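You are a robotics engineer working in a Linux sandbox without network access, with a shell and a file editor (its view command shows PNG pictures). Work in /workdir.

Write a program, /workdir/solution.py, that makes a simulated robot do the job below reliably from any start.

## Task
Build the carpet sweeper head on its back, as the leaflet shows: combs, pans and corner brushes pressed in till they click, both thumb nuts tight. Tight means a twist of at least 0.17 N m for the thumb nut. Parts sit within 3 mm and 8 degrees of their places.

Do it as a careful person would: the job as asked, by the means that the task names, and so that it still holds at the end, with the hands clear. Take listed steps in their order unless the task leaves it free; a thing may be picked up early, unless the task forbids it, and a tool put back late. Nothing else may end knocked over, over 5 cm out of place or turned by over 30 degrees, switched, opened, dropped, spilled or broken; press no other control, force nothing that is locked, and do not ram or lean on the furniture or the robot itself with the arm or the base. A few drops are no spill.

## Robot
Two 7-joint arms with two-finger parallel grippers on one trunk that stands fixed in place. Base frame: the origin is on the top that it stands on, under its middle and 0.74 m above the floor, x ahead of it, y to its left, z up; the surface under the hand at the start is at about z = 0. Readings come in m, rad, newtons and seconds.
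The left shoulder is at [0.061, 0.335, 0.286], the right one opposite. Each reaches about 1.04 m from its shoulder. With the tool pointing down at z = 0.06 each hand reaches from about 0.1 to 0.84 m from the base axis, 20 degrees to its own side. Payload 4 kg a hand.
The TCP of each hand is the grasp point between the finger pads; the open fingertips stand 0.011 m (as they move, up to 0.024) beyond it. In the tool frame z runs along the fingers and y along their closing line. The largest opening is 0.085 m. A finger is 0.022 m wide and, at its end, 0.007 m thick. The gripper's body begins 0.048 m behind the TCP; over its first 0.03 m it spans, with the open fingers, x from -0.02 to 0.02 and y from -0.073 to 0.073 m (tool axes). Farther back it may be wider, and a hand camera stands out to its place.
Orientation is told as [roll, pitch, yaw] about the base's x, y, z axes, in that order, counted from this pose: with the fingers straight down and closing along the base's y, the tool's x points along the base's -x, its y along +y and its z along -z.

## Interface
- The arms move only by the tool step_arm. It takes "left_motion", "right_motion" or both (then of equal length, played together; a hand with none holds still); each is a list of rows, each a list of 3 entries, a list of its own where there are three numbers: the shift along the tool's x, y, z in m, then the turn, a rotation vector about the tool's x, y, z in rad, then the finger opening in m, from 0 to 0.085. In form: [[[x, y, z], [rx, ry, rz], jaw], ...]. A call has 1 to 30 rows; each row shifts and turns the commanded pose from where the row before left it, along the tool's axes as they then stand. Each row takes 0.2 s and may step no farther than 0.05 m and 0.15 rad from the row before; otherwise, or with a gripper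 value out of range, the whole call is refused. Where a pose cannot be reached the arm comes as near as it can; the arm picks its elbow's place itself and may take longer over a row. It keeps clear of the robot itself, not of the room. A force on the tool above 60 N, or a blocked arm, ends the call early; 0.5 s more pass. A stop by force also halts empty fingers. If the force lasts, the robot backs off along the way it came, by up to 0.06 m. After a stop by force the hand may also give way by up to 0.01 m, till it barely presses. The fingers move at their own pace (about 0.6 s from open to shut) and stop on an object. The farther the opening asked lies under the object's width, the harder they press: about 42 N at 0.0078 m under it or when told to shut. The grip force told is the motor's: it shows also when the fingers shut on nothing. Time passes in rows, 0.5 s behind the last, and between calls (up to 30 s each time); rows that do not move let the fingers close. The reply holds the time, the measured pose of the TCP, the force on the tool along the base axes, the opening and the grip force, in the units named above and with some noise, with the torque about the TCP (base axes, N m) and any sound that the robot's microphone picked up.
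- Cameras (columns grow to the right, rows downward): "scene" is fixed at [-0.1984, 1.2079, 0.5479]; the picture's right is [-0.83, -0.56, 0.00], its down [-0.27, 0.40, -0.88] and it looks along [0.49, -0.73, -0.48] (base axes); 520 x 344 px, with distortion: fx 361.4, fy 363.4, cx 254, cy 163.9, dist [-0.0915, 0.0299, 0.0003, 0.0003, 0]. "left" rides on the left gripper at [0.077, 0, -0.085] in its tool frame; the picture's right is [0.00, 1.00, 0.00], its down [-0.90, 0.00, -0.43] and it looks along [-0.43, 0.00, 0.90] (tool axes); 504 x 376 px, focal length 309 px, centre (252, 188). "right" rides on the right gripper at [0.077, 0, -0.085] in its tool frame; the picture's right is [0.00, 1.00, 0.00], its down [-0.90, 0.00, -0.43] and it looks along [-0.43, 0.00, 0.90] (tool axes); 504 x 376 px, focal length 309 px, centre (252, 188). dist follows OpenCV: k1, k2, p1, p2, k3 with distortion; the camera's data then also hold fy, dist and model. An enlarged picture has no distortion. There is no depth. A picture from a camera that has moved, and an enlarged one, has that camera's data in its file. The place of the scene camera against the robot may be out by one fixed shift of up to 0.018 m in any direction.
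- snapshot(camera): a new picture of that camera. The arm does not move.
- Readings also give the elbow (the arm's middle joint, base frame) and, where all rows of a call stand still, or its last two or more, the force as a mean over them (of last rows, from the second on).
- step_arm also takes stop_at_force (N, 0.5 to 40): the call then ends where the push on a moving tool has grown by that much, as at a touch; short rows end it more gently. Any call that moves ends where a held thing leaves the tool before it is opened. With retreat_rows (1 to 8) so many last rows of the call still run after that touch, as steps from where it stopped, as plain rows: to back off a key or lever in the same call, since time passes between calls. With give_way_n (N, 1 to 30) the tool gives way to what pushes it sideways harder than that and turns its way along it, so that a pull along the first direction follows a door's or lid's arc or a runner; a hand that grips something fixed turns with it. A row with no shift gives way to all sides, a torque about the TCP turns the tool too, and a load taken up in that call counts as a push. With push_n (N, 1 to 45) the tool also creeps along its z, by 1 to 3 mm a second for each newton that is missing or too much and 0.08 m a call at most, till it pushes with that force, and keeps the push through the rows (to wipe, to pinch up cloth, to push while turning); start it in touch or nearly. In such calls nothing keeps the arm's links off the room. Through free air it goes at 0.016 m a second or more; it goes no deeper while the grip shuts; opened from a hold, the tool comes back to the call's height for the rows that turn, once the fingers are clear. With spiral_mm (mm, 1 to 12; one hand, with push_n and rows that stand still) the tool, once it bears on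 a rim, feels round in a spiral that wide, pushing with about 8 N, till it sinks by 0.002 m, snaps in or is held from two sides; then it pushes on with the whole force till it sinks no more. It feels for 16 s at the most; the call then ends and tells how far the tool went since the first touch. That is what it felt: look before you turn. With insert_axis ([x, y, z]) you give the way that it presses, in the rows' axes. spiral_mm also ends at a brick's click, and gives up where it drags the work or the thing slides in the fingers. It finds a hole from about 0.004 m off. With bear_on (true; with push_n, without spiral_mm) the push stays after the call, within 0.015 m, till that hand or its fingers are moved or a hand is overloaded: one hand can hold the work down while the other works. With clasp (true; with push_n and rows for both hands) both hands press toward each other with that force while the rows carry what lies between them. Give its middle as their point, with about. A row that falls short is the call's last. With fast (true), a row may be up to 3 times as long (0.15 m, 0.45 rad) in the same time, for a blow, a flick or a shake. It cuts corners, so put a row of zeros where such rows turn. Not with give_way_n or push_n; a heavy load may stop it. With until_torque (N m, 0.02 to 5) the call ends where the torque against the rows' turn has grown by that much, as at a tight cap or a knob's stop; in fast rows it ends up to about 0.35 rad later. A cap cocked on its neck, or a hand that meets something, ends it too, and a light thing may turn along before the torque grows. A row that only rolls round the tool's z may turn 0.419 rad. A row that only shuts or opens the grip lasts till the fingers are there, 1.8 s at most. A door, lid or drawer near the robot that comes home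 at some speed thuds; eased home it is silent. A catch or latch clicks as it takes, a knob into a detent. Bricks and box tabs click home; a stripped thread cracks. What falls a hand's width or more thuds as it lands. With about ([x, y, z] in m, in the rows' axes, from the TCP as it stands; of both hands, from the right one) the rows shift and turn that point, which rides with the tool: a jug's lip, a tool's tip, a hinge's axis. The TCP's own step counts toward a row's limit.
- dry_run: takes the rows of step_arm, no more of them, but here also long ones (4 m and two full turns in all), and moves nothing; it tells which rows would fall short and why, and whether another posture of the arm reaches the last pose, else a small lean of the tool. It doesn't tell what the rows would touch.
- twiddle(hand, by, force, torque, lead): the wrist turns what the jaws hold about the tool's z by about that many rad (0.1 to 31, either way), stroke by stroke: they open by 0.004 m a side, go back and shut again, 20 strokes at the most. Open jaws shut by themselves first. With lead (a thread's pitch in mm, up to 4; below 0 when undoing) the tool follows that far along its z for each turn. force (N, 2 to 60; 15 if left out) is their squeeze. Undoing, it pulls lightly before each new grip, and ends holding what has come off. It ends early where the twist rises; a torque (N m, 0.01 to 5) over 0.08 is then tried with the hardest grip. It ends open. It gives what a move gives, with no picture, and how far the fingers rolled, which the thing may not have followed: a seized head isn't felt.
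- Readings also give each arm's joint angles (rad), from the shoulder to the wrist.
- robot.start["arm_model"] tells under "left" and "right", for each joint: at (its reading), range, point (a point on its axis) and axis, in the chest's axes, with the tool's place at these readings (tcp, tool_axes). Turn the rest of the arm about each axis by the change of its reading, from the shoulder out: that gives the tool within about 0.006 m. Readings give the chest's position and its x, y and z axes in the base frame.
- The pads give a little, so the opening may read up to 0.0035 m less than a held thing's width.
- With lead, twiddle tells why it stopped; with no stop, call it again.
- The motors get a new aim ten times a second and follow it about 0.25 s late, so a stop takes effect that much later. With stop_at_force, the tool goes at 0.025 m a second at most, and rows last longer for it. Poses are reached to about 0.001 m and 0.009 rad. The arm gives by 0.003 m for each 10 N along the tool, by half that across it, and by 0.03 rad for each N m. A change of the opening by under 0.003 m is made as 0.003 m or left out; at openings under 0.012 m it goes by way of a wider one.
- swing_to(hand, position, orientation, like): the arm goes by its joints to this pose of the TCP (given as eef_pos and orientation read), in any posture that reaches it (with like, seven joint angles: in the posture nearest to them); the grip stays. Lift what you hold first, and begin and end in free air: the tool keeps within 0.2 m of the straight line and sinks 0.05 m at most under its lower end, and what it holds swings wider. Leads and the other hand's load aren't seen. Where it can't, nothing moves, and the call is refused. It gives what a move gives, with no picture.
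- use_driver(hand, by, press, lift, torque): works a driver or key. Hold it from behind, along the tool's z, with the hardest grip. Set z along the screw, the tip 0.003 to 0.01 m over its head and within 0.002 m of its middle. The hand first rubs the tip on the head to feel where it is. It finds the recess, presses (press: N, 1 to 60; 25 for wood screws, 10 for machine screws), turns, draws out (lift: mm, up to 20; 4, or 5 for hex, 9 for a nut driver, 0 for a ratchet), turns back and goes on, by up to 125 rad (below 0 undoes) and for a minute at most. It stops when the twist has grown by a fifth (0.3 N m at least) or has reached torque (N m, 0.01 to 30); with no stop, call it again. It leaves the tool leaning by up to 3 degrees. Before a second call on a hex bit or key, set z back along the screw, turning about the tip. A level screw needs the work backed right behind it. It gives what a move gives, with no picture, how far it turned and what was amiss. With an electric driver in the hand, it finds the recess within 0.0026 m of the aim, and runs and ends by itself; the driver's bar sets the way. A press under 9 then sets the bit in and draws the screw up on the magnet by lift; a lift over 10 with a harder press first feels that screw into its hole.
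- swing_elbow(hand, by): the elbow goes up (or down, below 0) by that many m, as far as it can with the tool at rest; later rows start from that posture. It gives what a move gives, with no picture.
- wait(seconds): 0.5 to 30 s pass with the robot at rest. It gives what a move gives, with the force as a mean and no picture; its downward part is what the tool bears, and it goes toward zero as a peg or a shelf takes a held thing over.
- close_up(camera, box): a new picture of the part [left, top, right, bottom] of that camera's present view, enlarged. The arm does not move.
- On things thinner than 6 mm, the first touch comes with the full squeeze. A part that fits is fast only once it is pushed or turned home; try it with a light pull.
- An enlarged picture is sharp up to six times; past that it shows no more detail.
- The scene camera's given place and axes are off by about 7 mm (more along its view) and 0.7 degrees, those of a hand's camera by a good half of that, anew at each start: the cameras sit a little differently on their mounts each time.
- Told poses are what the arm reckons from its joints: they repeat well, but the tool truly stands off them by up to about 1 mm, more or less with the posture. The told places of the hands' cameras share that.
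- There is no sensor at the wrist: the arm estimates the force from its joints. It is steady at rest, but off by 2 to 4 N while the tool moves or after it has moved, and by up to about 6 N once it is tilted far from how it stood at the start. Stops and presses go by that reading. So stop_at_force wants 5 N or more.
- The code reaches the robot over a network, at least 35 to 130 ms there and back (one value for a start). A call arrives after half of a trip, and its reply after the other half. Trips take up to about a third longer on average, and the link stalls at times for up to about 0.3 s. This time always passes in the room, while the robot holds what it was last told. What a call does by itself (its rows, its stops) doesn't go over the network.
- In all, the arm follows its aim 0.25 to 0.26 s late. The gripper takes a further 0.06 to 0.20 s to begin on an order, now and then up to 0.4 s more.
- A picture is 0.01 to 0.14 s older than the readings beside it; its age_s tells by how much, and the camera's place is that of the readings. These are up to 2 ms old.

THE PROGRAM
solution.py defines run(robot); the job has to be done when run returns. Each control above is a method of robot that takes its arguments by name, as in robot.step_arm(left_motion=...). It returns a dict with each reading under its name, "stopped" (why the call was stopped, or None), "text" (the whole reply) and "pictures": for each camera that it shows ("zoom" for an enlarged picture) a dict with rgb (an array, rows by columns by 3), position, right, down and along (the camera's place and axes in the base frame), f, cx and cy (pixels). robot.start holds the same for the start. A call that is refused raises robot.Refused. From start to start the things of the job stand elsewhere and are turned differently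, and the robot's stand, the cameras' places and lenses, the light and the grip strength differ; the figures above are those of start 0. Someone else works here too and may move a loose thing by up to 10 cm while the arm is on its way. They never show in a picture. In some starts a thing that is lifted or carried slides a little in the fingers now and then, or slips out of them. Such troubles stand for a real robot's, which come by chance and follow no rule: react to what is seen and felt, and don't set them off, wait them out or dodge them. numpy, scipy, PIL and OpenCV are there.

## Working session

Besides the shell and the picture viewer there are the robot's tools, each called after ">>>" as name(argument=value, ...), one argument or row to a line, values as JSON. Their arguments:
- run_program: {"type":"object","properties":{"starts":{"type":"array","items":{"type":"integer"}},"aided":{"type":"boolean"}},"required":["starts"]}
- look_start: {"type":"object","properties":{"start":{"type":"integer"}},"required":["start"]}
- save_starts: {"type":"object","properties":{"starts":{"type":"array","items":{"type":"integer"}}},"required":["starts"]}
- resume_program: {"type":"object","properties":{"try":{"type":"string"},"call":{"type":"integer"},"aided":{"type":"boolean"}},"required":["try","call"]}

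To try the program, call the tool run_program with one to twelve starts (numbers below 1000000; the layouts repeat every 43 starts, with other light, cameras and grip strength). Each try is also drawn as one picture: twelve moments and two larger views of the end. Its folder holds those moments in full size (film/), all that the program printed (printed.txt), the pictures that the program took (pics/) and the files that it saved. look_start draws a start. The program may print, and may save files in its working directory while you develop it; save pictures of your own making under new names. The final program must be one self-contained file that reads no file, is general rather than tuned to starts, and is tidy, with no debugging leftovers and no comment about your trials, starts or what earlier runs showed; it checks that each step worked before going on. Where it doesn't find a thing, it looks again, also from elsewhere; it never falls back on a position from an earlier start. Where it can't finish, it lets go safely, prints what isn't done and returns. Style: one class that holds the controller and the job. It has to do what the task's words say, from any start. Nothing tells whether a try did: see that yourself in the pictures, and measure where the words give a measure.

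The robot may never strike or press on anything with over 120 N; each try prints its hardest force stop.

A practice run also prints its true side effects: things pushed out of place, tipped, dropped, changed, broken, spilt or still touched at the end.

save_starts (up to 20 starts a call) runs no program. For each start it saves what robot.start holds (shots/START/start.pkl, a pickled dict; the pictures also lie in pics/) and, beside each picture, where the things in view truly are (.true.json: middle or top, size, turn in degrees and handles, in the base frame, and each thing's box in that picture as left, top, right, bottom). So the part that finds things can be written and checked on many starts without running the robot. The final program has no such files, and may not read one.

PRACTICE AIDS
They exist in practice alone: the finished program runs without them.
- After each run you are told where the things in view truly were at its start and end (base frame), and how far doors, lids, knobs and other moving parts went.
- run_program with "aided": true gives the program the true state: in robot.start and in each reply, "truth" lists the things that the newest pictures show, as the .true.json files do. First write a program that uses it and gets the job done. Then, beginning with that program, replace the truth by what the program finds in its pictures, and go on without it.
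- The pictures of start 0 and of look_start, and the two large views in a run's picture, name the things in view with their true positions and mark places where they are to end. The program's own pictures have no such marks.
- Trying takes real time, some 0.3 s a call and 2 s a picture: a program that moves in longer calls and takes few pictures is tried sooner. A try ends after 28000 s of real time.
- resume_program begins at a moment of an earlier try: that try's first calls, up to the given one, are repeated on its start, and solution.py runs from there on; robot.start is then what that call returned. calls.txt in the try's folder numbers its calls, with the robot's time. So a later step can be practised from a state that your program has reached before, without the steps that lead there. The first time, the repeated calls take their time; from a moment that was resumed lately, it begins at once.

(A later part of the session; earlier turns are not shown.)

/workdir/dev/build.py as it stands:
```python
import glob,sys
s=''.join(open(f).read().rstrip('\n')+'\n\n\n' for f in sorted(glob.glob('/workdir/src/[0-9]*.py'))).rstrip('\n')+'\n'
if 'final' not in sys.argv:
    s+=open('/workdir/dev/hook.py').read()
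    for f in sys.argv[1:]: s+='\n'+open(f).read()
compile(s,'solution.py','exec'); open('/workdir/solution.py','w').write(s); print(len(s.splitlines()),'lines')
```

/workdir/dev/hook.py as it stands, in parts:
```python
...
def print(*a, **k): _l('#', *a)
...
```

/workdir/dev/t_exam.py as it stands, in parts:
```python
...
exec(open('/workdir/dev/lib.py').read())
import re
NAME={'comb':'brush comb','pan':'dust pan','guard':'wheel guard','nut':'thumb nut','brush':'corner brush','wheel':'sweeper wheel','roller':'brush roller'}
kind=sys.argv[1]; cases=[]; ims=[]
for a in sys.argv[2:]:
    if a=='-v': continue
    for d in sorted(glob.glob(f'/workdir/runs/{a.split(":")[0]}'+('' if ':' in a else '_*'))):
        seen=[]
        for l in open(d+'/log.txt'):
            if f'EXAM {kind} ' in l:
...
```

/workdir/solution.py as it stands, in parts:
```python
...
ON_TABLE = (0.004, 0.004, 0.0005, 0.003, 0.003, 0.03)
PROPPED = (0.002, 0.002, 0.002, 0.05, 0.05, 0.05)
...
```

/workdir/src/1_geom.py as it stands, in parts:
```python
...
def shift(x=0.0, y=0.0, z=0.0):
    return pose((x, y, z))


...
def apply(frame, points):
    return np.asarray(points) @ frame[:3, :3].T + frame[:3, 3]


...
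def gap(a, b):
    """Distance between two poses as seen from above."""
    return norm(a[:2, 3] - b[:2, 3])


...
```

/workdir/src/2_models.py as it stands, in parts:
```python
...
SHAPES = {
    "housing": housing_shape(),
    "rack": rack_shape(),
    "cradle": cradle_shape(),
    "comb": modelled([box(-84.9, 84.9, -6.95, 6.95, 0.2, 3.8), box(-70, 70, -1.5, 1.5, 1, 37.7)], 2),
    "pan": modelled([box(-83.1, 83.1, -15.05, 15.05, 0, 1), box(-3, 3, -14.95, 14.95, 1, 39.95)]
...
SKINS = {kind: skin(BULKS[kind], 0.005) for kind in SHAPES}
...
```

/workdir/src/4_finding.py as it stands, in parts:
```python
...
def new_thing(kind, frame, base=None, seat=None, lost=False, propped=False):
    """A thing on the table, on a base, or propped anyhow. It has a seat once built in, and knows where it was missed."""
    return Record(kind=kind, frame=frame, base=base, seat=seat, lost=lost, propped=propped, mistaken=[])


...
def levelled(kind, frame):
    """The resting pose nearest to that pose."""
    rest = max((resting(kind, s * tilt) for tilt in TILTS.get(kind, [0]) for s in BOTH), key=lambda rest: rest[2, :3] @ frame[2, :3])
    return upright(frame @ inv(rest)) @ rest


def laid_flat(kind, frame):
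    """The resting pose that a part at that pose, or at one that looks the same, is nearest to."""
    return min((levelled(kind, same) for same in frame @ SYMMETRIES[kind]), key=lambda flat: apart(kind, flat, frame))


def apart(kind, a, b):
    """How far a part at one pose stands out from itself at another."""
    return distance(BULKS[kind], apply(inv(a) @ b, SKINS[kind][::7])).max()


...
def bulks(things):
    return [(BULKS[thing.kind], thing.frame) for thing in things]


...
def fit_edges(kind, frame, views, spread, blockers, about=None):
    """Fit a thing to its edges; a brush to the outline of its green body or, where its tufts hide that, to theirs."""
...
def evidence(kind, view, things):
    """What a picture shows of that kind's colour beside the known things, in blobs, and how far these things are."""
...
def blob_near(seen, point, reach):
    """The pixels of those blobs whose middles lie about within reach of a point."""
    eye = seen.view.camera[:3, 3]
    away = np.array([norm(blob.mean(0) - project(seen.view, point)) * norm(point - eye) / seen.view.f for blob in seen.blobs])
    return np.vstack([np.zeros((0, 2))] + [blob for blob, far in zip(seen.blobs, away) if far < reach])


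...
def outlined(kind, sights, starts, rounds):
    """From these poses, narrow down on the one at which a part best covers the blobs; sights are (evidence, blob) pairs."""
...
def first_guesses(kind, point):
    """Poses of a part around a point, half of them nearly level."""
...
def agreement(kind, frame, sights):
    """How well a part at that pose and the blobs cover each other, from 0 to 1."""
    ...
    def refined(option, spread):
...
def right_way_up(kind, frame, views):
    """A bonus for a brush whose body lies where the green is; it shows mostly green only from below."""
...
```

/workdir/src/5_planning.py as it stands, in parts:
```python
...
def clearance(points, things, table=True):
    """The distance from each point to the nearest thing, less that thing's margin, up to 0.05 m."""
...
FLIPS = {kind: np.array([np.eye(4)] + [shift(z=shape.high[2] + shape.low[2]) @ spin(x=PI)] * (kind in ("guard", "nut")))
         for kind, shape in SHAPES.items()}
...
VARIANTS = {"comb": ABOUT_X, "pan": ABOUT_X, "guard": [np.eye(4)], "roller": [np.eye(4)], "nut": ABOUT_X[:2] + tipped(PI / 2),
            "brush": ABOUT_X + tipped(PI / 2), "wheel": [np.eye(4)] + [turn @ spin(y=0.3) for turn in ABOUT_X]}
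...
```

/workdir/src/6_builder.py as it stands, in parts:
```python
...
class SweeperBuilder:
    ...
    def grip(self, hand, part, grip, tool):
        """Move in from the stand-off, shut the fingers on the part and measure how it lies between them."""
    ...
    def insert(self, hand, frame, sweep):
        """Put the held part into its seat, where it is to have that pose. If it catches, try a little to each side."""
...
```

```bash
cd /workdir; export OMP_NUM_THREADS=1; cat > /tmp/dbg.py <<'EOF'
src=open('/workdir/dev/t_exam.py').read()
src=src.replace("import re\n","""import re
_s=open('/workdir/src/4_finding.py').read()
_s=_s[_s.index('def identify'):_s.index('def right_way_up')].replace("        return option\\n","        print('    ','prop' if option.propped else option.base.kind if option.base else 'table', np.round(edges,2), round(agreement(kind, option.frame, sights),2), round(sunk,2), round(option.rank,2), np.round(option.frame[:3,3]*1e3,1), np.round(option.frame[2,:3],2))\\n        return option\\n")
exec(_s)
""",1)
exec(src)
EOF
(timeout 500 python3 /tmp/dbg.py roller 017 > /tmp/o1.txt 2>&1 &) ; timeout 500 python3 /tmp/dbg.py wheel 017 > /tmp/o2.txt 2>&1; cat /tmp/o1.txt | cut -c1-150 | head -60;  cat /tmp/o2.txt | cut -c1-150 | grep -B12 -E "^start" | grep -E "^start|rack|housing" | head -50
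```

```text
     prop [0.81 0.88 0.8 ] 0.94 0.0 0.81 [229.2 444.9  29.5] [-0.03  0.8  -0.6 ]
     table [0.61 0.65 0.64] 0.79 0.03 0.67 [230.7 444.5  20.4] [0. 0. 1.]
     cradle [0.71 0.75 0.69] 0.92 0.0 0.84 [229.4 444.3  28.4] [0.01 0.   1.  ]
start1 122 q0.82 cradle ax 0.01 ([1, -1, -3], 0.031) 2s
     prop [0.89 0.88 0.89] 0.98 0.0 0.89 [263.6 420.1  24.8] [0.06 0.73 0.68]
     table [0.74 0.69 0.65] 0.91 0.02 0.78 [263.7 419.   20.4] [0. 0. 1.]
start1 137 q0.93 prop ax 0.06 ([1, 0, 0], 0.025) 2s
     prop [0.73 0.82 0.77] 0.84 0.0 0.76 [305.3 372.8  51.5] [-0.54 -0.52  0.66]
     table [0.4  0.4  0.36] 0.54 0.11 0.26 [311.3 367.   20.4] [0. 0. 1.]
start2 210 q0.81 prop ax -0.54 ([-1, 0, -2], 0.053) 2s
     prop [0.87 0.86 0.75] 0.97 0.0 0.84 [  65.1 -156.3   20.4] [0.   1.   0.04]
     table [0.84 0.87 0.76] 0.97 0.0 0.92 [  65.  -156.3   20.4] [0. 0. 1.]
start2 249 q0.90 table ax 0.00 ([0, 0, -1], 0.021) 1s
     prop [0.74 0.88 0.8 ] 0.95 0.0 0.83 [288.5 663.4  49.1] [-0.34  0.67  0.65]
     table [0.5  0.38 0.44] 0.51 0.06 0.37 [287.  660.8  20.4] [0. 0. 1.]
start3 153 q0.87 prop ax -0.34 ([0, 0, -1], 0.05) 2s
     prop [0.84 0.82 0.83] 0.98 0.0 0.86 [190.3 934.2  29.5] [-0.03  0.27  0.96]
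     table [0.59 0.55 0.52] 0.86 0.04 0.65 [185.7 935.7  20.4] [0. 0. 1.]
     cradle [0.54 0.71 0.43] 0.97 0.0 0.78 [190.8 935.2  29.5] [0.01 0.   1.  ]
start3 163 q0.90 prop ax -0.03 ([0, 0, -2], 0.031) 2s
     prop [0.89 0.82 0.78] 0.95 0.0 0.83 [227.4 487.7  24.5] [-0.06  1.   -0.05]
     table [0.61 0.65 0.68] 0.92 0.01 0.78 [227.3 487.8  20.4] [0. 0. 1.]
start5 173 q0.89 prop ax -0.06 ([0, 0, -1], 0.025) 1s
     prop [0.75 0.7  0.61] 0.98 0.0 0.76 [283.1 190.5  30.8] [ 0.1   0.74 -0.67]
     table [0.44 0.51 0.45] 0.85 0.03 0.63 [281.4 187.2  20.4] [0. 0. 1.]
start5 186 q0.83 prop ax 0.10 ([0, 0, 0], 0.031) 2s
     prop [0.84 0.69 0.79] 0.97 0.0 0.8 [215.8 574.8  27.7] [ 0.    0.72 -0.69]
     table [0.65 0.56 0.47] 0.87 0.03 0.68 [215.  574.9  20.4] [0. 0. 1.]
     cradle [0.84 0.68 0.76] 0.96 0.0 0.88 [215.5 575.1  28.2] [0. 0. 1.]
start7 158 q0.86 cradle ax 0.00 ([0, 0, 0], 0.028) 2s
     prop [0.75 0.81 0.73] 0.97 0.0 0.79 [289.6 284.7  35.5] [-0.19 -0.2  -0.96]
     table [0.52 0.5  0.63] 0.73 0.05 0.55 [292.4 284.6  20.4] [0. 0. 1.]
     housing [0.33 0.36 0.52] 0.73 0.0 0.59 [288.3 273.9  40.5] [0. 0. 1.]
start7 172 q0.87 prop ax -0.19 ([1, 1, -1], 0.036) 2s
     prop [0.75 0.77 0.8 ] 0.97 0.0 0.82 [320. 243.  32.] [-0.13  0.66  0.74]
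     table [0.63 0.49 0.51] 0.81 0.04 0.61 [319.3 242.   20.4] [0. 0. 1.]
start9 126 q0.87 prop ax -0.13 ([-1, 1, -1], 0.033) 2s
     prop [0.94 0.89 0.91] 0.96 0.0 0.86 [119.1 222.2  19.6] [ 0.   -0.61 -0.8 ]
     table [0.94 0.9  0.89] 0.97 0.0 0.96 [119.2 222.3  20.4] [0. 0. 1.]
start9 137 q0.94 table ax 0.00 ([0, 0, -1], 0.021) 1s
     prop [0.92 0.84 0.73] 0.97 0.0 0.82 [155.8 579.7  27.2] [-0.   -0.87 -0.49]
     table [0.69 0.63 0.44] 0.9 0.05 0.67 [154.7 579.7  20.4] [0. 0. 1.]
     cradle [0.92 0.63 0.58] 0.97 0.0 0.86 [155.7 580.1  28.4] [-0.01  0.    1.  ]
start9 144 q0.84 cradle ax -0.01 ([0, 0, 0], 0.028) 2s
     prop [0.88 0.75 0.82] 0.98 0.0 0.86 [156. 580.  27.] [0.   0.08 1.  ]
     table [0.56 0.69 0.6 ] 0.91 0.03 0.72 [155.1 579.4  20.4] [0. 0. 1.]
     cradle [0.5  0.67 0.77] 0.97 0.0 0.83 [155.5 579.3  27.7] [-0.  0.  1.]
start9 150 q0.90 prop ax 0.00 ([0, 0, -1], 0.028) 2s
     rack [0.74 0.79 0.69] 0.92 0.0 0.85 [ 241.  -187.7   31. ] [-0. -0.  1.]
start1 66 q0.90 prop ax -0.00 ([0, -1, 0], 0.03) 4s
start1 79 q0.83 prop ax -0.01 ([0, 0, 2], 0.027) 4s
     rack [0.69 0.8  0.55] 0.91 0.0 0.81 [ 243.4 -135.3   30.8] [-0. -0.  1.]
start1 92 q0.89 prop ax -0.00 ([0, -1, 0], 0.03) 4s
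start1 99 q0.79 prop ax -0.00 ([1, 0, 0], 0.031) 4s
start2 128 q0.67 prop ax -0.94 ([0, 0, -1], 0.014) 3s
start2 131 q0.87 prop ax -0.94 ([0, 0, -1], 0.014) 4s
     rack [0.56 0.86 0.38] 0.99 0.0 0.81 [225.5   1.5  30.3] [-0. -0.  1.]
start2 155 q0.89 prop ax -0.01 ([-1, 0, -3], 0.03) 4s
start2 162 q0.69 prop ax 0.92 ([-1, 0, -3], 0.014) 3s
start2 185 q0.89 prop ax 0.93 ([-1, -1, -3], 0.018) 4s
start3 68 q0.91 prop ax 0.94 ([1, -1, -1], 0.018) 4s
start3 91 q0.90 prop ax 0.03 ([0, 0, 0], 0.054) 4s
start3 119 q0.84 table ax 0.00 ([0, 0, 0], 0.023) 4s
start3 132 q0.90 prop ax 0.01 ([0, 0, -1], 0.054) 4s
start5 88 q0.18 table ax 0.00 ([9, -95, 0], 0.023) 4s
start5 91 q0.16 table ax 0.00 ([116, -83, 0], 0.023) 3s
start5 100 q0.81 table ax 0.00 ([0, 0, 0], 0.023) 4s
start5 107 q0.12 table ax 0.00 ([-165, 181, -1], 0.024) 3s
start5 110 q0.42 table ax 0.00 ([-6, 3, -1], 0.024) 4s
start5 114 q0.11 table ax 0.00 ([-76, 87, -1], 0.024) 3s
     rack [0.74 0.7  0.76] 0.96 0.0 0.87 [ 197.9 -110.8   30.6] [-0.01  0.    1.  ]
start5 129 q0.85 rack ax -0.01 ([0, -1, 1], 0.03) 4s
     rack [0.5  0.76 0.79] 0.49 0.01 0.58 [221.9 -10.1  31.2] [0. 0. 1.]
start5 142 q0.56 rack ax 0.00 ([0, -1, 1], 0.03) 4s
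     rack [0.64 0.94 0.56] 0.96 0.0 0.86 [229.5  38.7  30.6] [0. 0. 1.]
start7 83 q0.91 prop ax -0.01 ([1, 1, -1], 0.03) 4s
start7 90 q0.19 table ax 0.00 ([83, -8, -7], 0.03) 3s
     rack [0.7  0.91 0.44] 0.88 0.0 0.8 [232.8 -13.7  30.3] [0. 0. 1.]
start7 93 q0.86 prop ax -0.02 ([0, 1, 0], 0.03) 4s
start7 106 q0.92 prop ax -0.93 ([0, 0, -1], 0.014) 4s
start7 123 q0.86 prop ax -0.01 ([0, 0, 0], 0.054) 4s
start7 131 q0.88 table ax 0.00 ([0, 1, 0], 0.023) 4s
start9 65 q0.85 prop ax 0.94 ([0, 0, -2], 0.014) 3s
start9 75 q0.87 prop ax 0.94 ([0, 0, -2], 0.014) 3s
start9 83 q0.21 table ax 0.00 ([102, 24, -7], 0.03) 3s
     rack [0.43 0.74 0.35] 0.96 0.0 0.75 [253.4  10.4  31. ] [-0.  0.  1.]
start9 93 q0.86 prop ax -0.03 ([-1, 1, -1], 0.03) 4s
     rack [0.37 0.59 0.79] 0.94 0.0 0.78 [250.2 -41.5  30.6] [ 0. -0.  1.]
start9 100 q0.89 prop ax -0.00 ([0, 0, -2], 0.03) 4s
```

```bash
cd /workdir; export OMP_NUM_THREADS=1; python3 - <<'EOF'
import sys; sys.path.insert(0,'dev'); from ed import sub
sub(4,
("    def refined(option, spread):","def right_way_up"),
'''    def refined(frame, propped):
        spread = np.multiply(PROPPED, 1.5) if propped else ON_TABLE
        frame = fit_edges(kind, frame, views, spread, bulks(things))[0]
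        option = new_thing(kind, frame if propped else levelled(kind, frame), propped=propped)
        edges = [fit_edges(kind, option.frame, [view], np.divide(spread, 4), bulks(things))[1] for view in views]
        sunk = np.mean(clearance(apply(option.frame, SKINS[kind]), things) < -0.001)
        option.quality = (np.mean(np.nan_to_num(edges)) + agreement(kind, option.frame, sights)) / 2 - 2 * sunk
        option.rank = option.quality + 0.02 * option.frame[2, 2] - 0.06 * propped + right_way_up(kind, option.frame, views)
        return option

    shape, middle, options = SHAPES[kind], shift(*SHAPES[kind].filling.mean(0)), []
    sights = [(seen, blob_near(seen, point, shape.radius + 0.012)) for seen in (evidence(kind, view, things) for view in views)]
    rough = outlined(kind, sights, first_guesses(kind, point), 9)
    for turn in VARIANTS[kind]:
        frame = outlined(kind, sights, (rough @ middle @ turn @ inv(middle))[None], 1 if kind == "wheel" else 5)
        options.append(refined(max(frame @ FLIPS[kind], key=lambda flipped: flipped[2, 2]), True))
        options.append(refined(laid_flat(kind, options[-1].frame), False))
    options += [refined(niche.frame, True) for niche in niches if gap(niche.frame @ middle, rough @ middle) < 0.02]
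    best = max(options, key=lambda option: option.rank)
    found = next((niche for niche in niches if niche.base and apart(kind, niche.frame, best.frame) < 0.0022), best)
    found.quality = best.quality
    return found


''')
EOF
(timeout 500 python3 dev/t_exam.py roller 017 > /tmp/o1.txt 2>&1 &) ; timeout 500 python3 dev/t_exam.py wheel 017 > /tmp/o2.txt 2>&1; cat /tmp/o1.txt | cut -c1-150 | head -60;  cat /tmp/o2.txt | cut -c1-150 | grep -E "0.03\)" | head -50
```

```text
start1 122 q0.88 prop ax 0.03 ([1, 0, -2], 0.031) 2s
start1 137 q0.93 prop ax 0.06 ([1, 0, 0], 0.025) 2s
start2 210 q0.81 prop ax -0.54 ([-1, 0, -2], 0.053) 2s
start2 249 q0.90 table ax 0.00 ([0, 0, -1], 0.021) 2s
start3 153 q0.87 prop ax -0.34 ([0, 0, -1], 0.05) 2s
start3 163 q0.90 prop ax 0.03 ([0, 0, -2], 0.031) 2s
start5 173 q0.89 prop ax -0.06 ([0, 0, -1], 0.025) 2s
start5 186 q0.83 prop ax 0.10 ([0, 0, 0], 0.031) 2s
start7 158 q0.86 cradle ax 0.00 ([-1, 0, 0], 0.028) 2s
start7 172 q0.87 prop ax -0.19 ([1, 1, -1], 0.036) 3s
start9 126 q0.87 prop ax -0.13 ([-1, 1, -1], 0.033) 2s
start9 137 q0.94 table ax 0.00 ([0, 0, -1], 0.021) 2s
start9 144 q0.90 prop ax 0.00 ([0, 0, -1], 0.028) 2s
start9 150 q0.90 cradle ax -0.00 ([-1, -1, 0], 0.028) 2s
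start1 66 q0.90 rack ax -0.00 ([1, 0, 1], 0.03) 4s
start1 92 q0.89 prop ax -0.00 ([0, -1, 0], 0.03) 5s
start2 155 q0.89 prop ax -0.01 ([-1, 0, -3], 0.03) 5s
start5 129 q0.90 rack ax -0.00 ([0, -2, 1], 0.03) 5s
start5 142 q0.59 rack ax -0.00 ([0, -1, 1], 0.03) 5s
start7 83 q0.90 prop ax 0.00 ([1, 1, -1], 0.03) 5s
start7 90 q0.19 table ax 0.00 ([83, -8, -7], 0.03) 4s
start7 93 q0.86 rack ax 0.00 ([1, 0, 0], 0.03) 5s
start9 83 q0.21 table ax 0.00 ([102, 24, -7], 0.03) 4s
start9 93 q0.86 prop ax 0.01 ([-1, 1, -2], 0.03) 4s
start9 100 q0.90 prop ax 0.00 ([0, 0, -2], 0.03) 4s
```

```bash
cd /workdir; python3 - <<'EOF'
import sys; sys.path.insert(0,'dev'); from ed import sub
sub(6,
'''        tumbled = part.propped or part.frame[2, 2] < 0.9
        self.grip(hand, part, grip, tool)
        part.regrip = tumbled
''','''        tumbled = part.kind not in ("wheel", "roller") and (part.propped or part.frame[2, 2] < 0.9)
        self.grip(hand, part, grip, tool)
        part.regrip = tumbled or grip.cost >= 2
''')
EOF
ls -d runs/016* | tr '\n' ' '; python3 dev/build.py
```

```text
runs/016_start0 runs/016_start1 runs/016_start10 runs/016_start11 runs/016_start13 runs/016_start2 runs/016_start21 runs/016_start3 runs/016_start38 runs/016_start6 runs/016_start8 runs/016_start9 2021 lines
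```

>>> run_program(
  starts=[0,1,2,3,6,8,9,10,11,13,21,38],
  aided=true,
)

```text
start 0: the program ran to its end; ended at 1400 s after 746 calls; force stops 0; side effects: none; picture: runs/018_start0/film.png
truly, at the start (base frame, m): sweeper housing middle [0.207, 0.581, 0.03], turned -177.0 degrees; brush roller middle [0.189, 0.816, 0.028], turned -65.0 degrees; wheel guard middle [0.443, 0.157, 0.004], turned 112.0 degrees; brush roller middle [0.254, 0.846, 0.028], turned -65.0 degrees; wheel guard middle [0.37, 0.324, 0.004], turned 5.0 degrees; sweeper wheel middle [0.218, 0.421, 0.03], turned -105.0 degrees; sweeper wheel middle [0.205, 0.371, 0.03], turned -105.0 degrees; sweeper wheel middle [0.191, 0.321, 0.03], turned -105.0 degrees; sweeper wheel middle [0.176, 0.271, 0.03], turned -105.0 degrees; brush comb middle [0.417, 0.662, 0.005], turned 94.0 degrees; dust pan middle [0.37, 0.86, 0.02], turned -87.0 degrees; thumb nut middle [0.41, 0.011, 0.005], turned -70.0 degrees; brush comb middle [0.467, 0.421, 0.019], turned -111.0 degrees; dust pan middle [0.55, 0.826, 0.02], turned 162.0 degrees; corner brush middle [0.293, 0.246, 0.01], turned -56.0 degrees; corner brush middle [0.28, 0.352, 0.01], turned -96.0 degrees
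truly, at the end (base frame, m): sweeper housing middle [0.203, 0.575, 0.03], turned 180.0 degrees; brush roller middle [0.203, 0.597, 0.04], turned 180.0 degrees; wheel guard middle [0.303, 0.575, 0.048], turned -180.0 degrees; brush roller middle [0.203, 0.552, 0.04], turned 180.0 degrees; wheel guard middle [0.102, 0.576, 0.048], turned 0.0 degrees; sweeper wheel middle [0.102, 0.523, 0.04], turned 0.0 degrees; sweeper wheel middle [0.103, 0.627, 0.04], turned 0.0 degrees; sweeper wheel middle [0.303, 0.523, 0.04], turned -1.0 degrees; sweeper wheel middle [0.303, 0.627, 0.04], turned 0.0 degrees; brush comb middle [0.203, 0.528, 0.023], turned 0.0 degrees; dust pan middle [0.203, 0.499, 0.024], turned 0.0 degrees; thumb nut middle [0.303, 0.575, 0.057], turned 123.0 degrees; brush comb middle [0.203, 0.622, 0.023], turned 180.0 degrees; dust pan middle [0.203, 0.651, 0.024], turned 180.0 degrees; thumb nut middle [0.103, 0.575, 0.057], turned 37.0 degrees; corner brush middle [0.338, 0.655, 0.054], turned -64.0 degrees
# Trouble: the fingers did not shut on the guard.
# Trouble: the nut slipped out of the right hand.
# Trouble: the brush slipped out of the left hand.
# The sweeper head is built.
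 real 1630

start 1: the program ran to its end; ended at 1337 s after 670 calls; force stops 0; side effects: none; picture: runs/018_start1/film.png
truly, at the start (base frame, m): sweeper housing middle [0.268, 0.157, 0.03], turned 90.0 degrees; brush roller middle [0.157, 0.439, 0.028], turned -86.0 degrees; wheel guard middle [0.56, -0.195, 0.004], turned 1.0 degrees; brush roller middle [0.229, 0.443, 0.028], turned -86.0 degrees; wheel guard middle [0.332, -0.173, 0.004], turned 6.0 degrees; sweeper wheel middle [0.249, -0.031, 0.03], turned -93.0 degrees; sweeper wheel middle [0.246, -0.083, 0.03], turned -93.0 degrees; sweeper wheel middle [0.244, -0.135, 0.03], turned -93.0 degrees; sweeper wheel middle [0.24, -0.187, 0.03], turned -93.0 degrees; brush comb middle [0.439, 0.291, 0.019], turned -76.0 degrees; dust pan middle [0.34, 0.427, 0.02], turned -99.0 degrees; thumb nut middle [0.473, -0.397, 0.005], turned -67.0 degrees; brush comb middle [0.439, 0.037, 0.005], turned -113.0 degrees; dust pan middle [0.522, 0.492, 0.02], turned -157.0 degrees; thumb nut middle [0.462, -0.276, 0.005], turned -84.0 degrees; corner brush middle [0.327, -0.051, 0.01], turned 74.0 degrees
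truly, at the end (base frame, m): sweeper housing middle [0.258, 0.155, 0.03], turned 90.0 degrees; brush roller middle [0.281, 0.155, 0.04], turned 90.0 degrees; wheel guard middle [0.258, 0.255, 0.048], turned -90.0 degrees; brush roller middle [0.236, 0.155, 0.04], turned 90.0 degrees; wheel guard middle [0.258, 0.055, 0.048], turned 90.0 degrees; sweeper wheel middle [0.206, 0.255, 0.04], turned -89.0 degrees; sweeper wheel middle [0.31, 0.255, 0.04], turned -90.0 degrees; sweeper wheel middle [0.207, 0.054, 0.04], turned -90.0 degrees; sweeper wheel middle [0.311, 0.055, 0.04], turned -90.0 degrees; brush comb middle [0.305, 0.155, 0.023], turned -90.0 degrees; dust pan middle [0.183, 0.155, 0.024], turned -90.0 degrees; thumb nut middle [0.258, 0.255, 0.057], turned 155.0 degrees; brush comb middle [0.211, 0.155, 0.023], turned 91.0 degrees; dust pan middle [0.334, 0.156, 0.024], turned 90.0 degrees; thumb nut middle [0.259, 0.055, 0.057], turned 158.0 degrees; corner brush middle [0.337, 0.291, 0.054], turned 9.0 degrees
# Trouble: the guard is not in its place.
# The sweeper head is built.
 real 1648

start 2: the program ran to its end; ended at 1385 s after 723 calls; force stops 0; side effects: none; picture: runs/018_start2/film.png
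truly, at the start (base frame, m): sweeper housing middle [0.276, 0.24, 0.03], turned 97.0 degrees; brush roller middle [0.218, 0.529, 0.028], turned -84.0 degrees; wheel guard middle [0.413, 0.008, 0.004], turned -97.0 degrees; brush roller middle [0.29, 0.537, 0.028], turned -84.0 degrees; wheel guard middle [0.403, -0.059, 0.004], turned -82.0 degrees; sweeper wheel middle [0.225, 0.002, 0.03], turned -93.0 degrees; sweeper wheel middle [0.223, -0.05, 0.03], turned -93.0 degrees; sweeper wheel middle [0.22, -0.102, 0.03], turned -93.0 degrees; sweeper wheel middle [0.217, -0.154, 0.03], turned -93.0 degrees; brush comb middle [0.437, 0.349, 0.019], turned -89.0 degrees; dust pan middle [0.374, 0.606, 0.02], turned -97.0 degrees; thumb nut middle [0.652, -0.14, 0.005], turned 32.0 degrees; brush comb middle [0.458, 0.154, 0.019], turned -83.0 degrees; dust pan middle [0.459, 0.592, 0.02], turned -98.0 degrees; thumb nut middle [0.6, -0.005, 0.005], turned -13.0 degrees; corner brush middle [0.419, -0.219, 0.01], turned -132.0 degrees
truly, at the end (base frame, m): sweeper housing middle [0.273, 0.238, 0.03], turned 99.0 degrees; brush roller middle [0.295, 0.242, 0.04], turned 99.0 degrees; wheel guard middle [0.257, 0.338, 0.048], turned -81.0 degrees; brush roller middle [0.251, 0.234, 0.04], turned 99.0 degrees; wheel guard middle [0.287, 0.139, 0.048], turned -81.0 degrees; sweeper wheel middle [0.207, 0.33, 0.04], turned -81.0 degrees; sweeper wheel middle [0.309, 0.345, 0.04], turned -82.0 degrees; sweeper wheel middle [0.237, 0.132, 0.04], turned -81.0 degrees; sweeper wheel middle [0.339, 0.148, 0.04], turned -81.0 degrees; brush comb middle [0.319, 0.245, 0.023], turned 99.0 degrees; dust pan middle [0.198, 0.227, 0.024], turned -81.0 degrees; thumb nut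 middle [0.288, 0.14, 0.057], turned -107.0 degrees; brush comb middle [0.227, 0.231, 0.023], turned -81.0 degrees; dust pan middle [0.348, 0.25, 0.024], turned -81.0 degrees; thumb nut middle [0.258, 0.337, 0.057], turned -170.0 degrees; corner brush middle [0.372, 0.117, 0.054], turned -147.0 degrees
# Trouble: the right hand has no clear way.
# Trouble: the right hand has no clear way.
# Trouble: the right hand has no clear way.
# The sweeper head is built.
 real 1668

start 3: the program ran to its end; ended at 1258 s after 630 calls; force stops 0; side effects: none; picture: runs/018_start3/film.png
truly, at the start (base frame, m): sweeper housing middle [0.274, 0.61, 0.03], turned -88.0 degrees; brush roller middle [0.192, 0.936, 0.028], turned -90.0 degrees; wheel guard middle [0.325, 0.355, 0.004], turned -86.0 degrees; brush roller middle [0.264, 0.936, 0.028], turned -90.0 degrees; wheel guard middle [0.504, 0.303, 0.004], turned 39.0 degrees; sweeper wheel middle [0.183, 0.418, 0.03], turned -89.0 degrees; sweeper wheel middle [0.184, 0.366, 0.03], turned -89.0 degrees; sweeper wheel middle [0.185, 0.314, 0.03], turned -89.0 degrees; sweeper wheel middle [0.184, 0.262, 0.03], turned -89.0 degrees; brush comb middle [0.092, 0.653, 0.005], turned -75.0 degrees; dust pan middle [0.052, 0.87, 0.02], turned -94.0 degrees; thumb nut middle [0.176, 0.056, 0.005], turned 140.0 degrees; brush comb middle [0.415, 0.495, 0.019], turned -90.0 degrees; dust pan middle [0.355, 0.888, 0.02], turned -89.0 degrees; thumb nut middle [0.465, 0.143, 0.005], turned 51.0 degrees; corner brush middle [0.319, 0.411, 0.01], turned -97.0 degrees
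truly, at the end (base frame, m): sweeper housing middle [0.272, 0.614, 0.03], turned -89.0 degrees; brush roller middle [0.295, 0.614, 0.04], turned -89.0 degrees; wheel guard middle [0.274, 0.514, 0.048], turned -90.0 degrees; brush roller middle [0.25, 0.614, 0.04], turned -89.0 degrees; wheel guard middle [0.271, 0.714, 0.048], turned 90.0 degrees; sweeper wheel middle [0.222, 0.514, 0.04], turned -89.0 degrees; sweeper wheel middle [0.326, 0.514, 0.04], turned -89.0 degrees; sweeper wheel middle [0.323, 0.715, 0.04], turned -89.0 degrees; sweeper wheel middle [0.218, 0.714, 0.04], turned -89.0 degrees; brush comb middle [0.225, 0.614, 0.023], turned -89.0 degrees; dust pan middle [0.197, 0.613, 0.024], turned 91.0 degrees; thumb nut middle [0.271, 0.714, 0.057], turned -38.0 degrees; brush comb middle [0.319, 0.615, 0.023], turned -89.0 degrees; dust pan middle [0.348, 0.615, 0.024], turned -89.0 degrees; thumb nut middle [0.273, 0.514, 0.057], turned -54.0 degrees; corner brush middle [0.354, 0.48, 0.054], turned -28.0 degrees
# The sweeper head is built.
 real 1576

start 6: the program ran to its end; ended at 1280 s after 641 calls; force stops 0; side effects: none; picture: runs/018_start6/film.png
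truly, at the start (base frame, m): sweeper housing middle [0.33, 0.267, 0.03], turned -87.0 degrees; brush roller middle [0.281, 0.573, 0.028], turned -59.0 degrees; wheel guard middle [0.371, -0.053, 0.004], turned -141.0 degrees; brush roller middle [0.342, 0.61, 0.028], turned -59.0 degrees; wheel guard middle [0.295, -0.247, 0.004], turned 135.0 degrees; sweeper wheel middle [0.256, 0.06, 0.03], turned -90.0 degrees; sweeper wheel middle [0.256, 0.008, 0.03], turned -90.0 degrees; sweeper wheel middle [0.256, -0.044, 0.03], turned -90.0 degrees; sweeper wheel middle [0.254, -0.096, 0.03], turned -90.0 degrees; brush comb middle [0.464, 0.335, 0.019], turned -93.0 degrees; dust pan middle [0.531, 0.593, 0.02], turned 71.0 degrees; brush comb middle [0.465, 0.145, 0.019], turned -90.0 degrees; dust pan middle [0.447, 0.55, 0.02], turned -90.0 degrees; thumb nut middle [0.544, -0.135, 0.005], turned 86.0 degrees; corner brush middle [0.131, 0.231, 0.01], turned 59.0 degrees; corner brush middle [0.52, -0.026, 0.01], turned -100.0 degrees
truly, at the end (base frame, m): sweeper housing middle [0.315, 0.267, 0.03], turned -90.0 degrees; brush roller middle [0.337, 0.267, 0.04], turned 90.0 degrees; wheel guard middle [0.315, 0.167, 0.048], turned 90.0 degrees; brush roller middle [0.292, 0.267, 0.04], turned 90.0 degrees; wheel guard middle [0.314, 0.367, 0.048], turned -90.0 degrees; sweeper wheel middle [0.263, 0.167, 0.04], turned -90.0 degrees; sweeper wheel middle [0.262, 0.366, 0.04], turned -89.0 degrees; sweeper wheel middle [0.366, 0.368, 0.04], turned -89.0 degrees; sweeper wheel middle [0.367, 0.167, 0.04], turned -90.0 degrees; brush comb middle [0.362, 0.267, 0.023], turned -90.0 degrees; dust pan middle [0.39, 0.268, 0.024], turned 90.0 degrees; thumb nut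 middle [0.315, 0.167, 0.057], turned 135.0 degrees; brush comb middle [0.268, 0.267, 0.023], turned -90.0 degrees; dust pan middle [0.239, 0.267, 0.024], turned -90.0 degrees; thumb nut middle [0.314, 0.367, 0.057], turned -82.0 degrees; corner brush middle [0.236, 0.132, 0.054], turned 108.0 degrees
# The sweeper head is built.
 real 1566

start 8: the program ran to its end; ended at 1308 s after 660 calls; force stops 0; side effects: none; picture: runs/018_start8/film.png
truly, at the start (base frame, m): sweeper housing middle [0.277, 0.27, 0.03], turned -84.0 degrees; brush roller middle [0.15, 0.557, 0.028], turned -71.0 degrees; wheel guard middle [0.405, 0.018, 0.004], turned -90.0 degrees; brush roller middle [0.218, 0.58, 0.028], turned -71.0 degrees; wheel guard middle [0.585, -0.114, 0.004], turned 160.0 degrees; sweeper wheel middle [0.258, 0.038, 0.03], turned -94.0 degrees; sweeper wheel middle [0.255, -0.013, 0.03], turned -94.0 degrees; sweeper wheel middle [0.251, -0.065, 0.03], turned -94.0 degrees; sweeper wheel middle [0.247, -0.117, 0.03], turned -94.0 degrees; brush comb middle [0.477, 0.352, 0.019], turned -101.0 degrees; dust pan middle [0.355, 0.594, 0.02], turned -78.0 degrees; thumb nut middle [0.436, -0.046, 0.005], turned 48.0 degrees; brush comb middle [0.446, 0.145, 0.005], turned 84.0 degrees; dust pan middle [0.554, 0.628, 0.02], turned 56.0 degrees; thumb nut middle [0.155, 0.079, 0.005], turned -102.0 degrees; corner brush middle [0.39, -0.121, 0.01], turned -15.0 degrees
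truly, at the end (base frame, m): sweeper housing middle [0.293, 0.274, 0.03], turned -89.0 degrees; brush roller middle [0.315, 0.274, 0.04], turned 91.0 degrees; wheel guard middle [0.29, 0.373, 0.048], turned -89.0 degrees; brush roller middle [0.27, 0.273, 0.04], turned 91.0 degrees; wheel guard middle [0.295, 0.174, 0.048], turned 91.0 degrees; sweeper wheel middle [0.347, 0.174, 0.04], turned -89.0 degrees; sweeper wheel middle [0.243, 0.172, 0.04], turned -89.0 degrees; sweeper wheel middle [0.238, 0.372, 0.04], turned -88.0 degrees; sweeper wheel middle [0.342, 0.374, 0.04], turned -89.0 degrees; brush comb middle [0.34, 0.275, 0.023], turned -89.0 degrees; dust pan middle [0.217, 0.272, 0.024], turned -89.0 degrees; thumb nut middle [0.29, 0.374, 0.057], turned -102.0 degrees; brush comb middle [0.246, 0.273, 0.023], turned 91.0 degrees; dust pan middle [0.368, 0.275, 0.024], turned 91.0 degrees; thumb nut middle [0.295, 0.174, 0.057], turned -50.0 degrees; corner brush middle [0.369, 0.41, 0.054], turned 135.0 degrees
# The sweeper head is built.
 real 1624

start 9: the program ran to its end; ended at 1441 s after 736 calls; force stops 0; side effects: none; picture: runs/018_start9/film.png
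truly, at the start (base frame, m): sweeper housing middle [0.32, 0.236, 0.03], turned -91.0 degrees; brush roller middle [0.157, 0.58, 0.028], turned -111.0 degrees; wheel guard middle [0.404, 0.035, 0.004], turned -85.0 degrees; wheel guard middle [0.374, -0.297, 0.004], turned 118.0 degrees; sweeper wheel middle [0.253, 0.01, 0.03], turned -93.0 degrees; sweeper wheel middle [0.251, -0.041, 0.03], turned -93.0 degrees; sweeper wheel middle [0.248, -0.093, 0.03], turned -93.0 degrees; sweeper wheel middle [0.244, -0.145, 0.03], turned -93.0 degrees; brush comb middle [0.469, 0.365, 0.005], turned 84.0 degrees; thumb nut middle [0.479, -0.08, 0.005], turned -82.0 degrees; dust pan middle [0.476, 0.584, 0.02], turned 84.0 degrees; corner brush middle [0.633, -0.056, 0.01], turned 49.0 degrees; corner brush middle [0.182, -0.224, 0.01], turned -104.0 degrees; corner brush middle [0.547, -0.086, 0.01], turned -166.0 degrees; corner brush middle [0.474, -0.194, 0.01], turned 137.0 degrees; sweeper leaflet middle [0.609, 0.25, 0.133], turned -90.0 degrees
truly, at the end (base frame, m): sweeper housing middle [0.3, 0.241, 0.03], turned -95.0 degrees; brush roller middle [0.323, 0.239, 0.04], turned 85.0 degrees; wheel guard middle [0.29, 0.141, 0.048], turned -96.0 degrees; brush roller middle [0.278, 0.244, 0.04], turned 85.0 degrees; wheel guard middle [0.311, 0.341, 0.048], turned 85.0 degrees; sweeper wheel middle [0.239, 0.147, 0.04], turned -96.0 degrees; sweeper wheel middle [0.343, 0.136, 0.04], turned -96.0 degrees; sweeper wheel middle [0.362, 0.336, 0.04], turned -95.0 degrees; brush comb middle [0.347, 0.236, 0.023], turned 85.0 degrees; dust pan middle [0.376, 0.233, 0.024], turned 85.0 degrees; thumb nut middle [0.291, 0.141, 0.057], turned -61.0 degrees; corner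 brush middle [0.367, 0.099, 0.054], turned 158.0 degrees; corner brush middle [0.393, 0.367, 0.054], turned -65.0 degrees; hand wash carton middle [0.333, -0.645, 0.05], turned -90.0 degrees; soap pump middle [0.413, 0.806, 0.062], turned -90.0 degrees; floor cleaner carton middle [0.333, -0.555, 0.05], turned -90.0 degrees
# Trouble: the guard is not in its place.
# The sweeper head is built.
 real 1701

start 10: the program ran to its end; ended at 1138 s after 672 calls; force stops 0; side effects: none; picture: runs/018_start10/film.png
truly, at the start (base frame, m): sweeper housing middle [0.289, 0.167, 0.03], turned 94.0 degrees; brush roller middle [0.203, 0.46, 0.028], turned -105.0 degrees; wheel guard middle [0.526, -0.333, 0.004], turned -82.0 degrees; brush roller middle [0.272, 0.441, 0.028], turned -105.0 degrees; wheel guard middle [0.323, -0.132, 0.004], turned -179.0 degrees; sweeper wheel middle [0.25, -0.053, 0.03], turned -96.0 degrees; sweeper wheel middle [0.244, -0.105, 0.03], turned -96.0 degrees; sweeper wheel middle [0.239, -0.157, 0.03], turned -96.0 degrees; sweeper wheel middle [0.232, -0.208, 0.03], turned -96.0 degrees; brush comb middle [0.449, 0.245, 0.019], turned -79.0 degrees; dust pan middle [0.365, 0.502, 0.02], turned -88.0 degrees; thumb nut middle [0.138, 0.049, 0.005], turned -115.0 degrees; brush comb middle [0.43, 0.031, 0.019], turned -93.0 degrees; dust pan middle [0.511, 0.57, 0.02], turned -14.0 degrees; corner brush middle [0.26, -0.381, 0.01], turned -102.0 degrees; corner brush middle [0.48, -0.214, 0.01], turned 19.0 degrees
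truly, at the end (base frame, m): sweeper housing middle [0.349, 0.069, 0.047], turned 96.0 degrees; brush roller middle [0.373, 0.071, 0.053], turned 96.0 degrees; wheel guard middle [0.343, 0.168, 0.064], turned -84.0 degrees; brush roller middle [0.329, 0.067, 0.061], turned 96.0 degrees; wheel guard middle [0.362, -0.03, 0.064], turned -85.0 degrees; sweeper wheel middle [0.29, 0.163, 0.066], turned -84.0 degrees; sweeper wheel middle [0.392, 0.173, 0.047], turned -84.0 degrees; sweeper wheel middle [0.31, -0.035, 0.066], turned -84.0 degrees; sweeper wheel middle [0.412, -0.025, 0.047], turned -84.0 degrees; brush comb middle [0.394, 0.073, 0.032], turned -84.0 degrees; dust pan middle [0.274, 0.061, 0.055], turned -84.0 degrees; thumb nut middle [0.138, 0.049, 0.005], turned -115.0 degrees; brush comb middle [0.302, 0.064, 0.049], turned -84.0 degrees; dust pan middle [0.422, 0.076, 0.028], turned -84.0 degrees; thumb nut middle [0.363, -0.03, 0.074], turned 76.0 degrees; corner brush middle [0.26, -0.381, 0.01], turned -102.0 degrees
# Trouble: the right hand was stopped on its way.
# Trouble: the fingers did not shut on the nut.
# Trouble: the fingers did not shut on the nut.
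# Trouble: the nut can't be gripped that way.
# Trouble: the right hand has no clear way.
# Not done: 2 x nut, 4 x brush.
 real 1239

start 11: the program ran to its end; ended at 1472 s after 736 calls; force stops 0; side effects: none; picture: runs/018_start11/film.png
truly, at the start (base frame, m): sweeper housing middle [0.268, 0.147, 0.03], turned -83.0 degrees; brush roller middle [0.189, 0.467, 0.028], turned -70.0 degrees; wheel guard middle [0.371, -0.09, 0.004], turned -93.0 degrees; brush roller middle [0.257, 0.492, 0.028], turned -70.0 degrees; wheel guard middle [0.41, -0.143, 0.004], turned -88.0 degrees; sweeper wheel middle [0.241, -0.062, 0.03], turned -90.0 degrees; sweeper wheel middle [0.241, -0.114, 0.03], turned -90.0 degrees; sweeper wheel middle [0.241, -0.166, 0.03], turned -90.0 degrees; sweeper wheel middle [0.24, -0.218, 0.03], turned -90.0 degrees; brush comb middle [0.46, 0.277, 0.005], turned 72.0 degrees; dust pan middle [0.401, 0.469, 0.02], turned -88.0 degrees; brush comb middle [0.429, 0.037, 0.005], turned -95.0 degrees; dust pan middle [0.551, 0.517, 0.02], turned 87.0 degrees; thumb nut middle [0.528, -0.102, 0.005], turned -39.0 degrees; corner brush middle [0.324, -0.202, 0.01], turned 149.0 degrees; corner brush middle [0.421, -0.302, 0.01], turned -7.0 degrees
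truly, at the end (base frame, m): sweeper housing middle [0.27, 0.154, 0.03], turned -85.0 degrees; brush roller middle [0.293, 0.155, 0.04], turned 95.0 degrees; wheel guard middle [0.279, 0.054, 0.048], turned -85.0 degrees; brush roller middle [0.248, 0.151, 0.04], turned 95.0 degrees; wheel guard middle [0.262, 0.253, 0.048], turned -85.0 degrees; sweeper wheel middle [0.209, 0.249, 0.04], turned -85.0 degrees; sweeper wheel middle [0.313, 0.258, 0.04], turned -85.0 degrees; sweeper wheel middle [0.228, 0.049, 0.04], turned -84.0 degrees; sweeper wheel middle [0.331, 0.059, 0.04], turned -85.0 degrees; brush comb middle [0.223, 0.149, 0.023], turned 95.0 degrees; dust pan middle [0.195, 0.147, 0.024], turned -85.0 degrees; thumb nut middle [0.279, 0.054, 0.057], turned 84.0 degrees; brush comb middle [0.317, 0.158, 0.023], turned 95.0 degrees; dust pan middle [0.346, 0.161, 0.024], turned 95.0 degrees; thumb nut middle [0.261, 0.253, 0.057], turned 69.0 degrees; corner brush middle [0.203, 0.012, 0.054], turned -168.0 degrees
# Trouble: the brush is not in its place.
# Trouble: the brush is not seen as it was gripped.
# Trouble: the brush can't be gripped that way.
# Trouble: the left hand has no clear way.
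# The sweeper head is built.
 real 1729

start 13: the program ran to its end; ended at 1362 s after 719 calls; force stops 0; side effects: none; picture: runs/018_start13/film.png
truly, at the start (base frame, m): sweeper housing middle [0.231, 0.555, 0.03], turned 82.0 degrees; wheel guard middle [0.386, 0.312, 0.004], turned -93.0 degrees; brush roller middle [0.286, 0.838, 0.028], turned -98.0 degrees; wheel guard middle [0.56, 0.22, 0.004], turned 152.0 degrees; sweeper wheel middle [0.25, 0.322, 0.03], turned -97.0 degrees; sweeper wheel middle [0.244, 0.27, 0.03], turned -97.0 degrees; sweeper wheel middle [0.238, 0.219, 0.03], turned -97.0 degrees; sweeper wheel middle [0.231, 0.167, 0.03], turned -97.0 degrees; brush comb middle [0.406, 0.626, 0.019], turned -77.0 degrees; dust pan middle [0.387, 0.836, 0.02], turned -90.0 degrees; thumb nut middle [0.387, 0.229, 0.005], turned 62.0 degrees; brush comb middle [0.457, 0.433, 0.005], turned 88.0 degrees; dust pan middle [0.516, 0.899, 0.02], turned 36.0 degrees; thumb nut middle [0.392, 0.009, 0.005], turned -36.0 degrees; corner brush middle [0.146, 0.232, 0.01], turned -145.0 degrees; corner brush middle [0.058, 0.136, 0.01], turned 141.0 degrees
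truly, at the end (base frame, m): sweeper housing middle [0.231, 0.555, 0.03], turned 82.0 degrees; brush roller middle [0.208, 0.558, 0.04], turned -98.0 degrees; wheel guard middle [0.245, 0.654, 0.048], turned -98.0 degrees; brush roller middle [0.253, 0.552, 0.04], turned -98.0 degrees; wheel guard middle [0.216, 0.456, 0.048], turned -98.0 degrees; sweeper wheel middle [0.165, 0.463, 0.04], turned -98.0 degrees; sweeper wheel middle [0.268, 0.448, 0.04], turned -98.0 degrees; sweeper wheel middle [0.193, 0.661, 0.04], turned -98.0 degrees; sweeper wheel middle [0.296, 0.647, 0.04], turned -98.0 degrees; brush comb middle [0.277, 0.548, 0.023], turned -98.0 degrees; dust pan middle [0.306, 0.544, 0.024], turned -98.0 degrees; thumb nut middle [0.217, 0.456, 0.057], turned -88.0 degrees; brush comb middle [0.184, 0.561, 0.023], turned -98.0 degrees; dust pan middle [0.156, 0.565, 0.024], turned 82.0 degrees; thumb nut middle [0.245, 0.654, 0.057], turned -154.0 degrees; corner brush middle [0.133, 0.432, 0.054], turned -2.0 degrees
# Trouble: the fingers met something at the roller.
# Trouble: the brush is not in its place.
# The sweeper head is built.
 real 1659

start 21: the program ran to its end; ended at 1446 s after 707 calls; force stops 0; side effects: none; picture: runs/018_start21/film.png
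truly, at the start (base frame, m): sweeper housing middle [0.265, 0.269, 0.03], turned -97.0 degrees; brush roller middle [0.168, 0.556, 0.028], turned -91.0 degrees; wheel guard middle [0.376, 0.034, 0.004], turned 72.0 degrees; brush roller middle [0.24, 0.555, 0.028], turned -91.0 degrees; wheel guard middle [0.36, -0.056, 0.004], turned -100.0 degrees; sweeper wheel middle [0.134, 0.031, 0.03], turned -60.0 degrees; sweeper wheel middle [0.16, -0.014, 0.03], turned -60.0 degrees; sweeper wheel middle [0.186, -0.058, 0.03], turned -60.0 degrees; sweeper wheel middle [0.211, -0.104, 0.03], turned -60.0 degrees; brush comb middle [0.445, 0.265, 0.005], turned 80.0 degrees; dust pan middle [0.316, 0.582, 0.02], turned -98.0 degrees; thumb nut middle [0.43, 0.119, 0.005], turned 93.0 degrees; brush comb middle [0.611, -0.088, 0.005], turned 89.0 degrees; dust pan middle [0.526, 0.585, 0.02], turned -112.0 degrees; thumb nut middle [0.33, -0.157, 0.005], turned 103.0 degrees; corner brush middle [0.409, -0.278, 0.01], turned 153.0 degrees
truly, at the end (base frame, m): sweeper housing middle [0.277, 0.273, 0.03], turned -100.0 degrees; brush roller middle [0.254, 0.276, 0.04], turned 80.0 degrees; wheel guard middle [0.26, 0.174, 0.048], turned 80.0 degrees; brush roller middle [0.298, 0.269, 0.04], turned 80.0 degrees; wheel guard middle [0.294, 0.371, 0.048], turned -100.0 degrees; sweeper wheel middle [0.242, 0.38, 0.04], turned -99.0 degrees; sweeper wheel middle [0.311, 0.165, 0.04], turned -100.0 degrees; sweeper wheel middle [0.345, 0.362, 0.04], turned 80.0 degrees; brush comb middle [0.23, 0.281, 0.023], turned 80.0 degrees; dust pan middle [0.351, 0.26, 0.024], turned -100.0 degrees; brush comb middle [0.323, 0.265, 0.023], turned 80.0 degrees; dust pan middle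 [0.202, 0.286, 0.024], turned 80.0 degrees; thumb nut middle [0.294, 0.372, 0.057], turned -135.0 degrees; corner brush middle [0.332, 0.126, 0.054], turned -127.0 degrees; corner brush middle [0.221, 0.42, 0.054], turned 117.0 degrees; corner brush middle [0.378, 0.392, 0.054], turned 87.0 degrees
# Trouble: the roller can't be gripped that way.
# The sweeper head is built.
 real 1699

start 38: the program ran to its end; ended at 1275 s after 660 calls; force stops 0; side effects: none; picture: runs/018_start38/film.png
truly, at the start (base frame, m): sweeper housing middle [0.196, 0.55, 0.03], turned 25.0 degrees; brush roller middle [0.137, 0.833, 0.028], turned -89.0 degrees; wheel guard middle [0.339, 0.293, 0.004], turned -7.0 degrees; brush roller middle [0.209, 0.834, 0.028], turned -89.0 degrees; wheel guard middle [0.555, 0.269, 0.004], turned -89.0 degrees; sweeper wheel middle [0.216, 0.311, 0.03], turned -81.0 degrees; sweeper wheel middle [0.224, 0.26, 0.03], turned -81.0 degrees; sweeper wheel middle [0.233, 0.209, 0.03], turned -81.0 degrees; sweeper wheel middle [0.24, 0.157, 0.03], turned -81.0 degrees; brush comb middle [0.443, 0.643, 0.019], turned -105.0 degrees; dust pan middle [0.372, 0.9, 0.02], turned -65.0 degrees; thumb nut middle [0.146, 0.273, 0.005], turned -58.0 degrees; brush comb middle [0.423, 0.396, 0.019], turned -96.0 degrees; dust pan middle [0.494, 0.86, 0.02], turned -95.0 degrees; thumb nut middle [0.251, 0.03, 0.005], turned -8.0 degrees; corner brush middle [0.463, 0.102, 0.01], turned -10.0 degrees
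truly, at the end (base frame, m): sweeper housing middle [0.196, 0.552, 0.03], turned 25.0 degrees; brush roller middle [0.206, 0.532, 0.04], turned -155.0 degrees; wheel guard middle [0.106, 0.509, 0.048], turned -154.0 degrees; brush roller middle [0.186, 0.572, 0.04], turned -154.0 degrees; wheel guard middle [0.286, 0.595, 0.048], turned 25.0 degrees; sweeper wheel middle [0.129, 0.463, 0.04], turned 26.0 degrees; sweeper wheel middle [0.309, 0.548, 0.04], turned 25.0 degrees; sweeper wheel middle [0.264, 0.642, 0.04], turned 26.0 degrees; sweeper wheel middle [0.084, 0.556, 0.04], turned 25.0 degrees; brush comb middle [0.176, 0.595, 0.023], turned -155.0 degrees; dust pan middle [0.164, 0.62, 0.024], turned 25.0 degrees; thumb nut middle [0.106, 0.509, 0.057], turned 160.0 degrees; brush comb middle [0.216, 0.51, 0.023], turned -155.0 degrees; dust pan middle [0.229, 0.484, 0.024], turned -155.0 degrees; thumb nut middle [0.286, 0.595, 0.058], turned 38.0 degrees; corner brush middle [0.284, 0.682, 0.054], turned 5.0 degrees
# The sweeper head is built.
 real 1557
```

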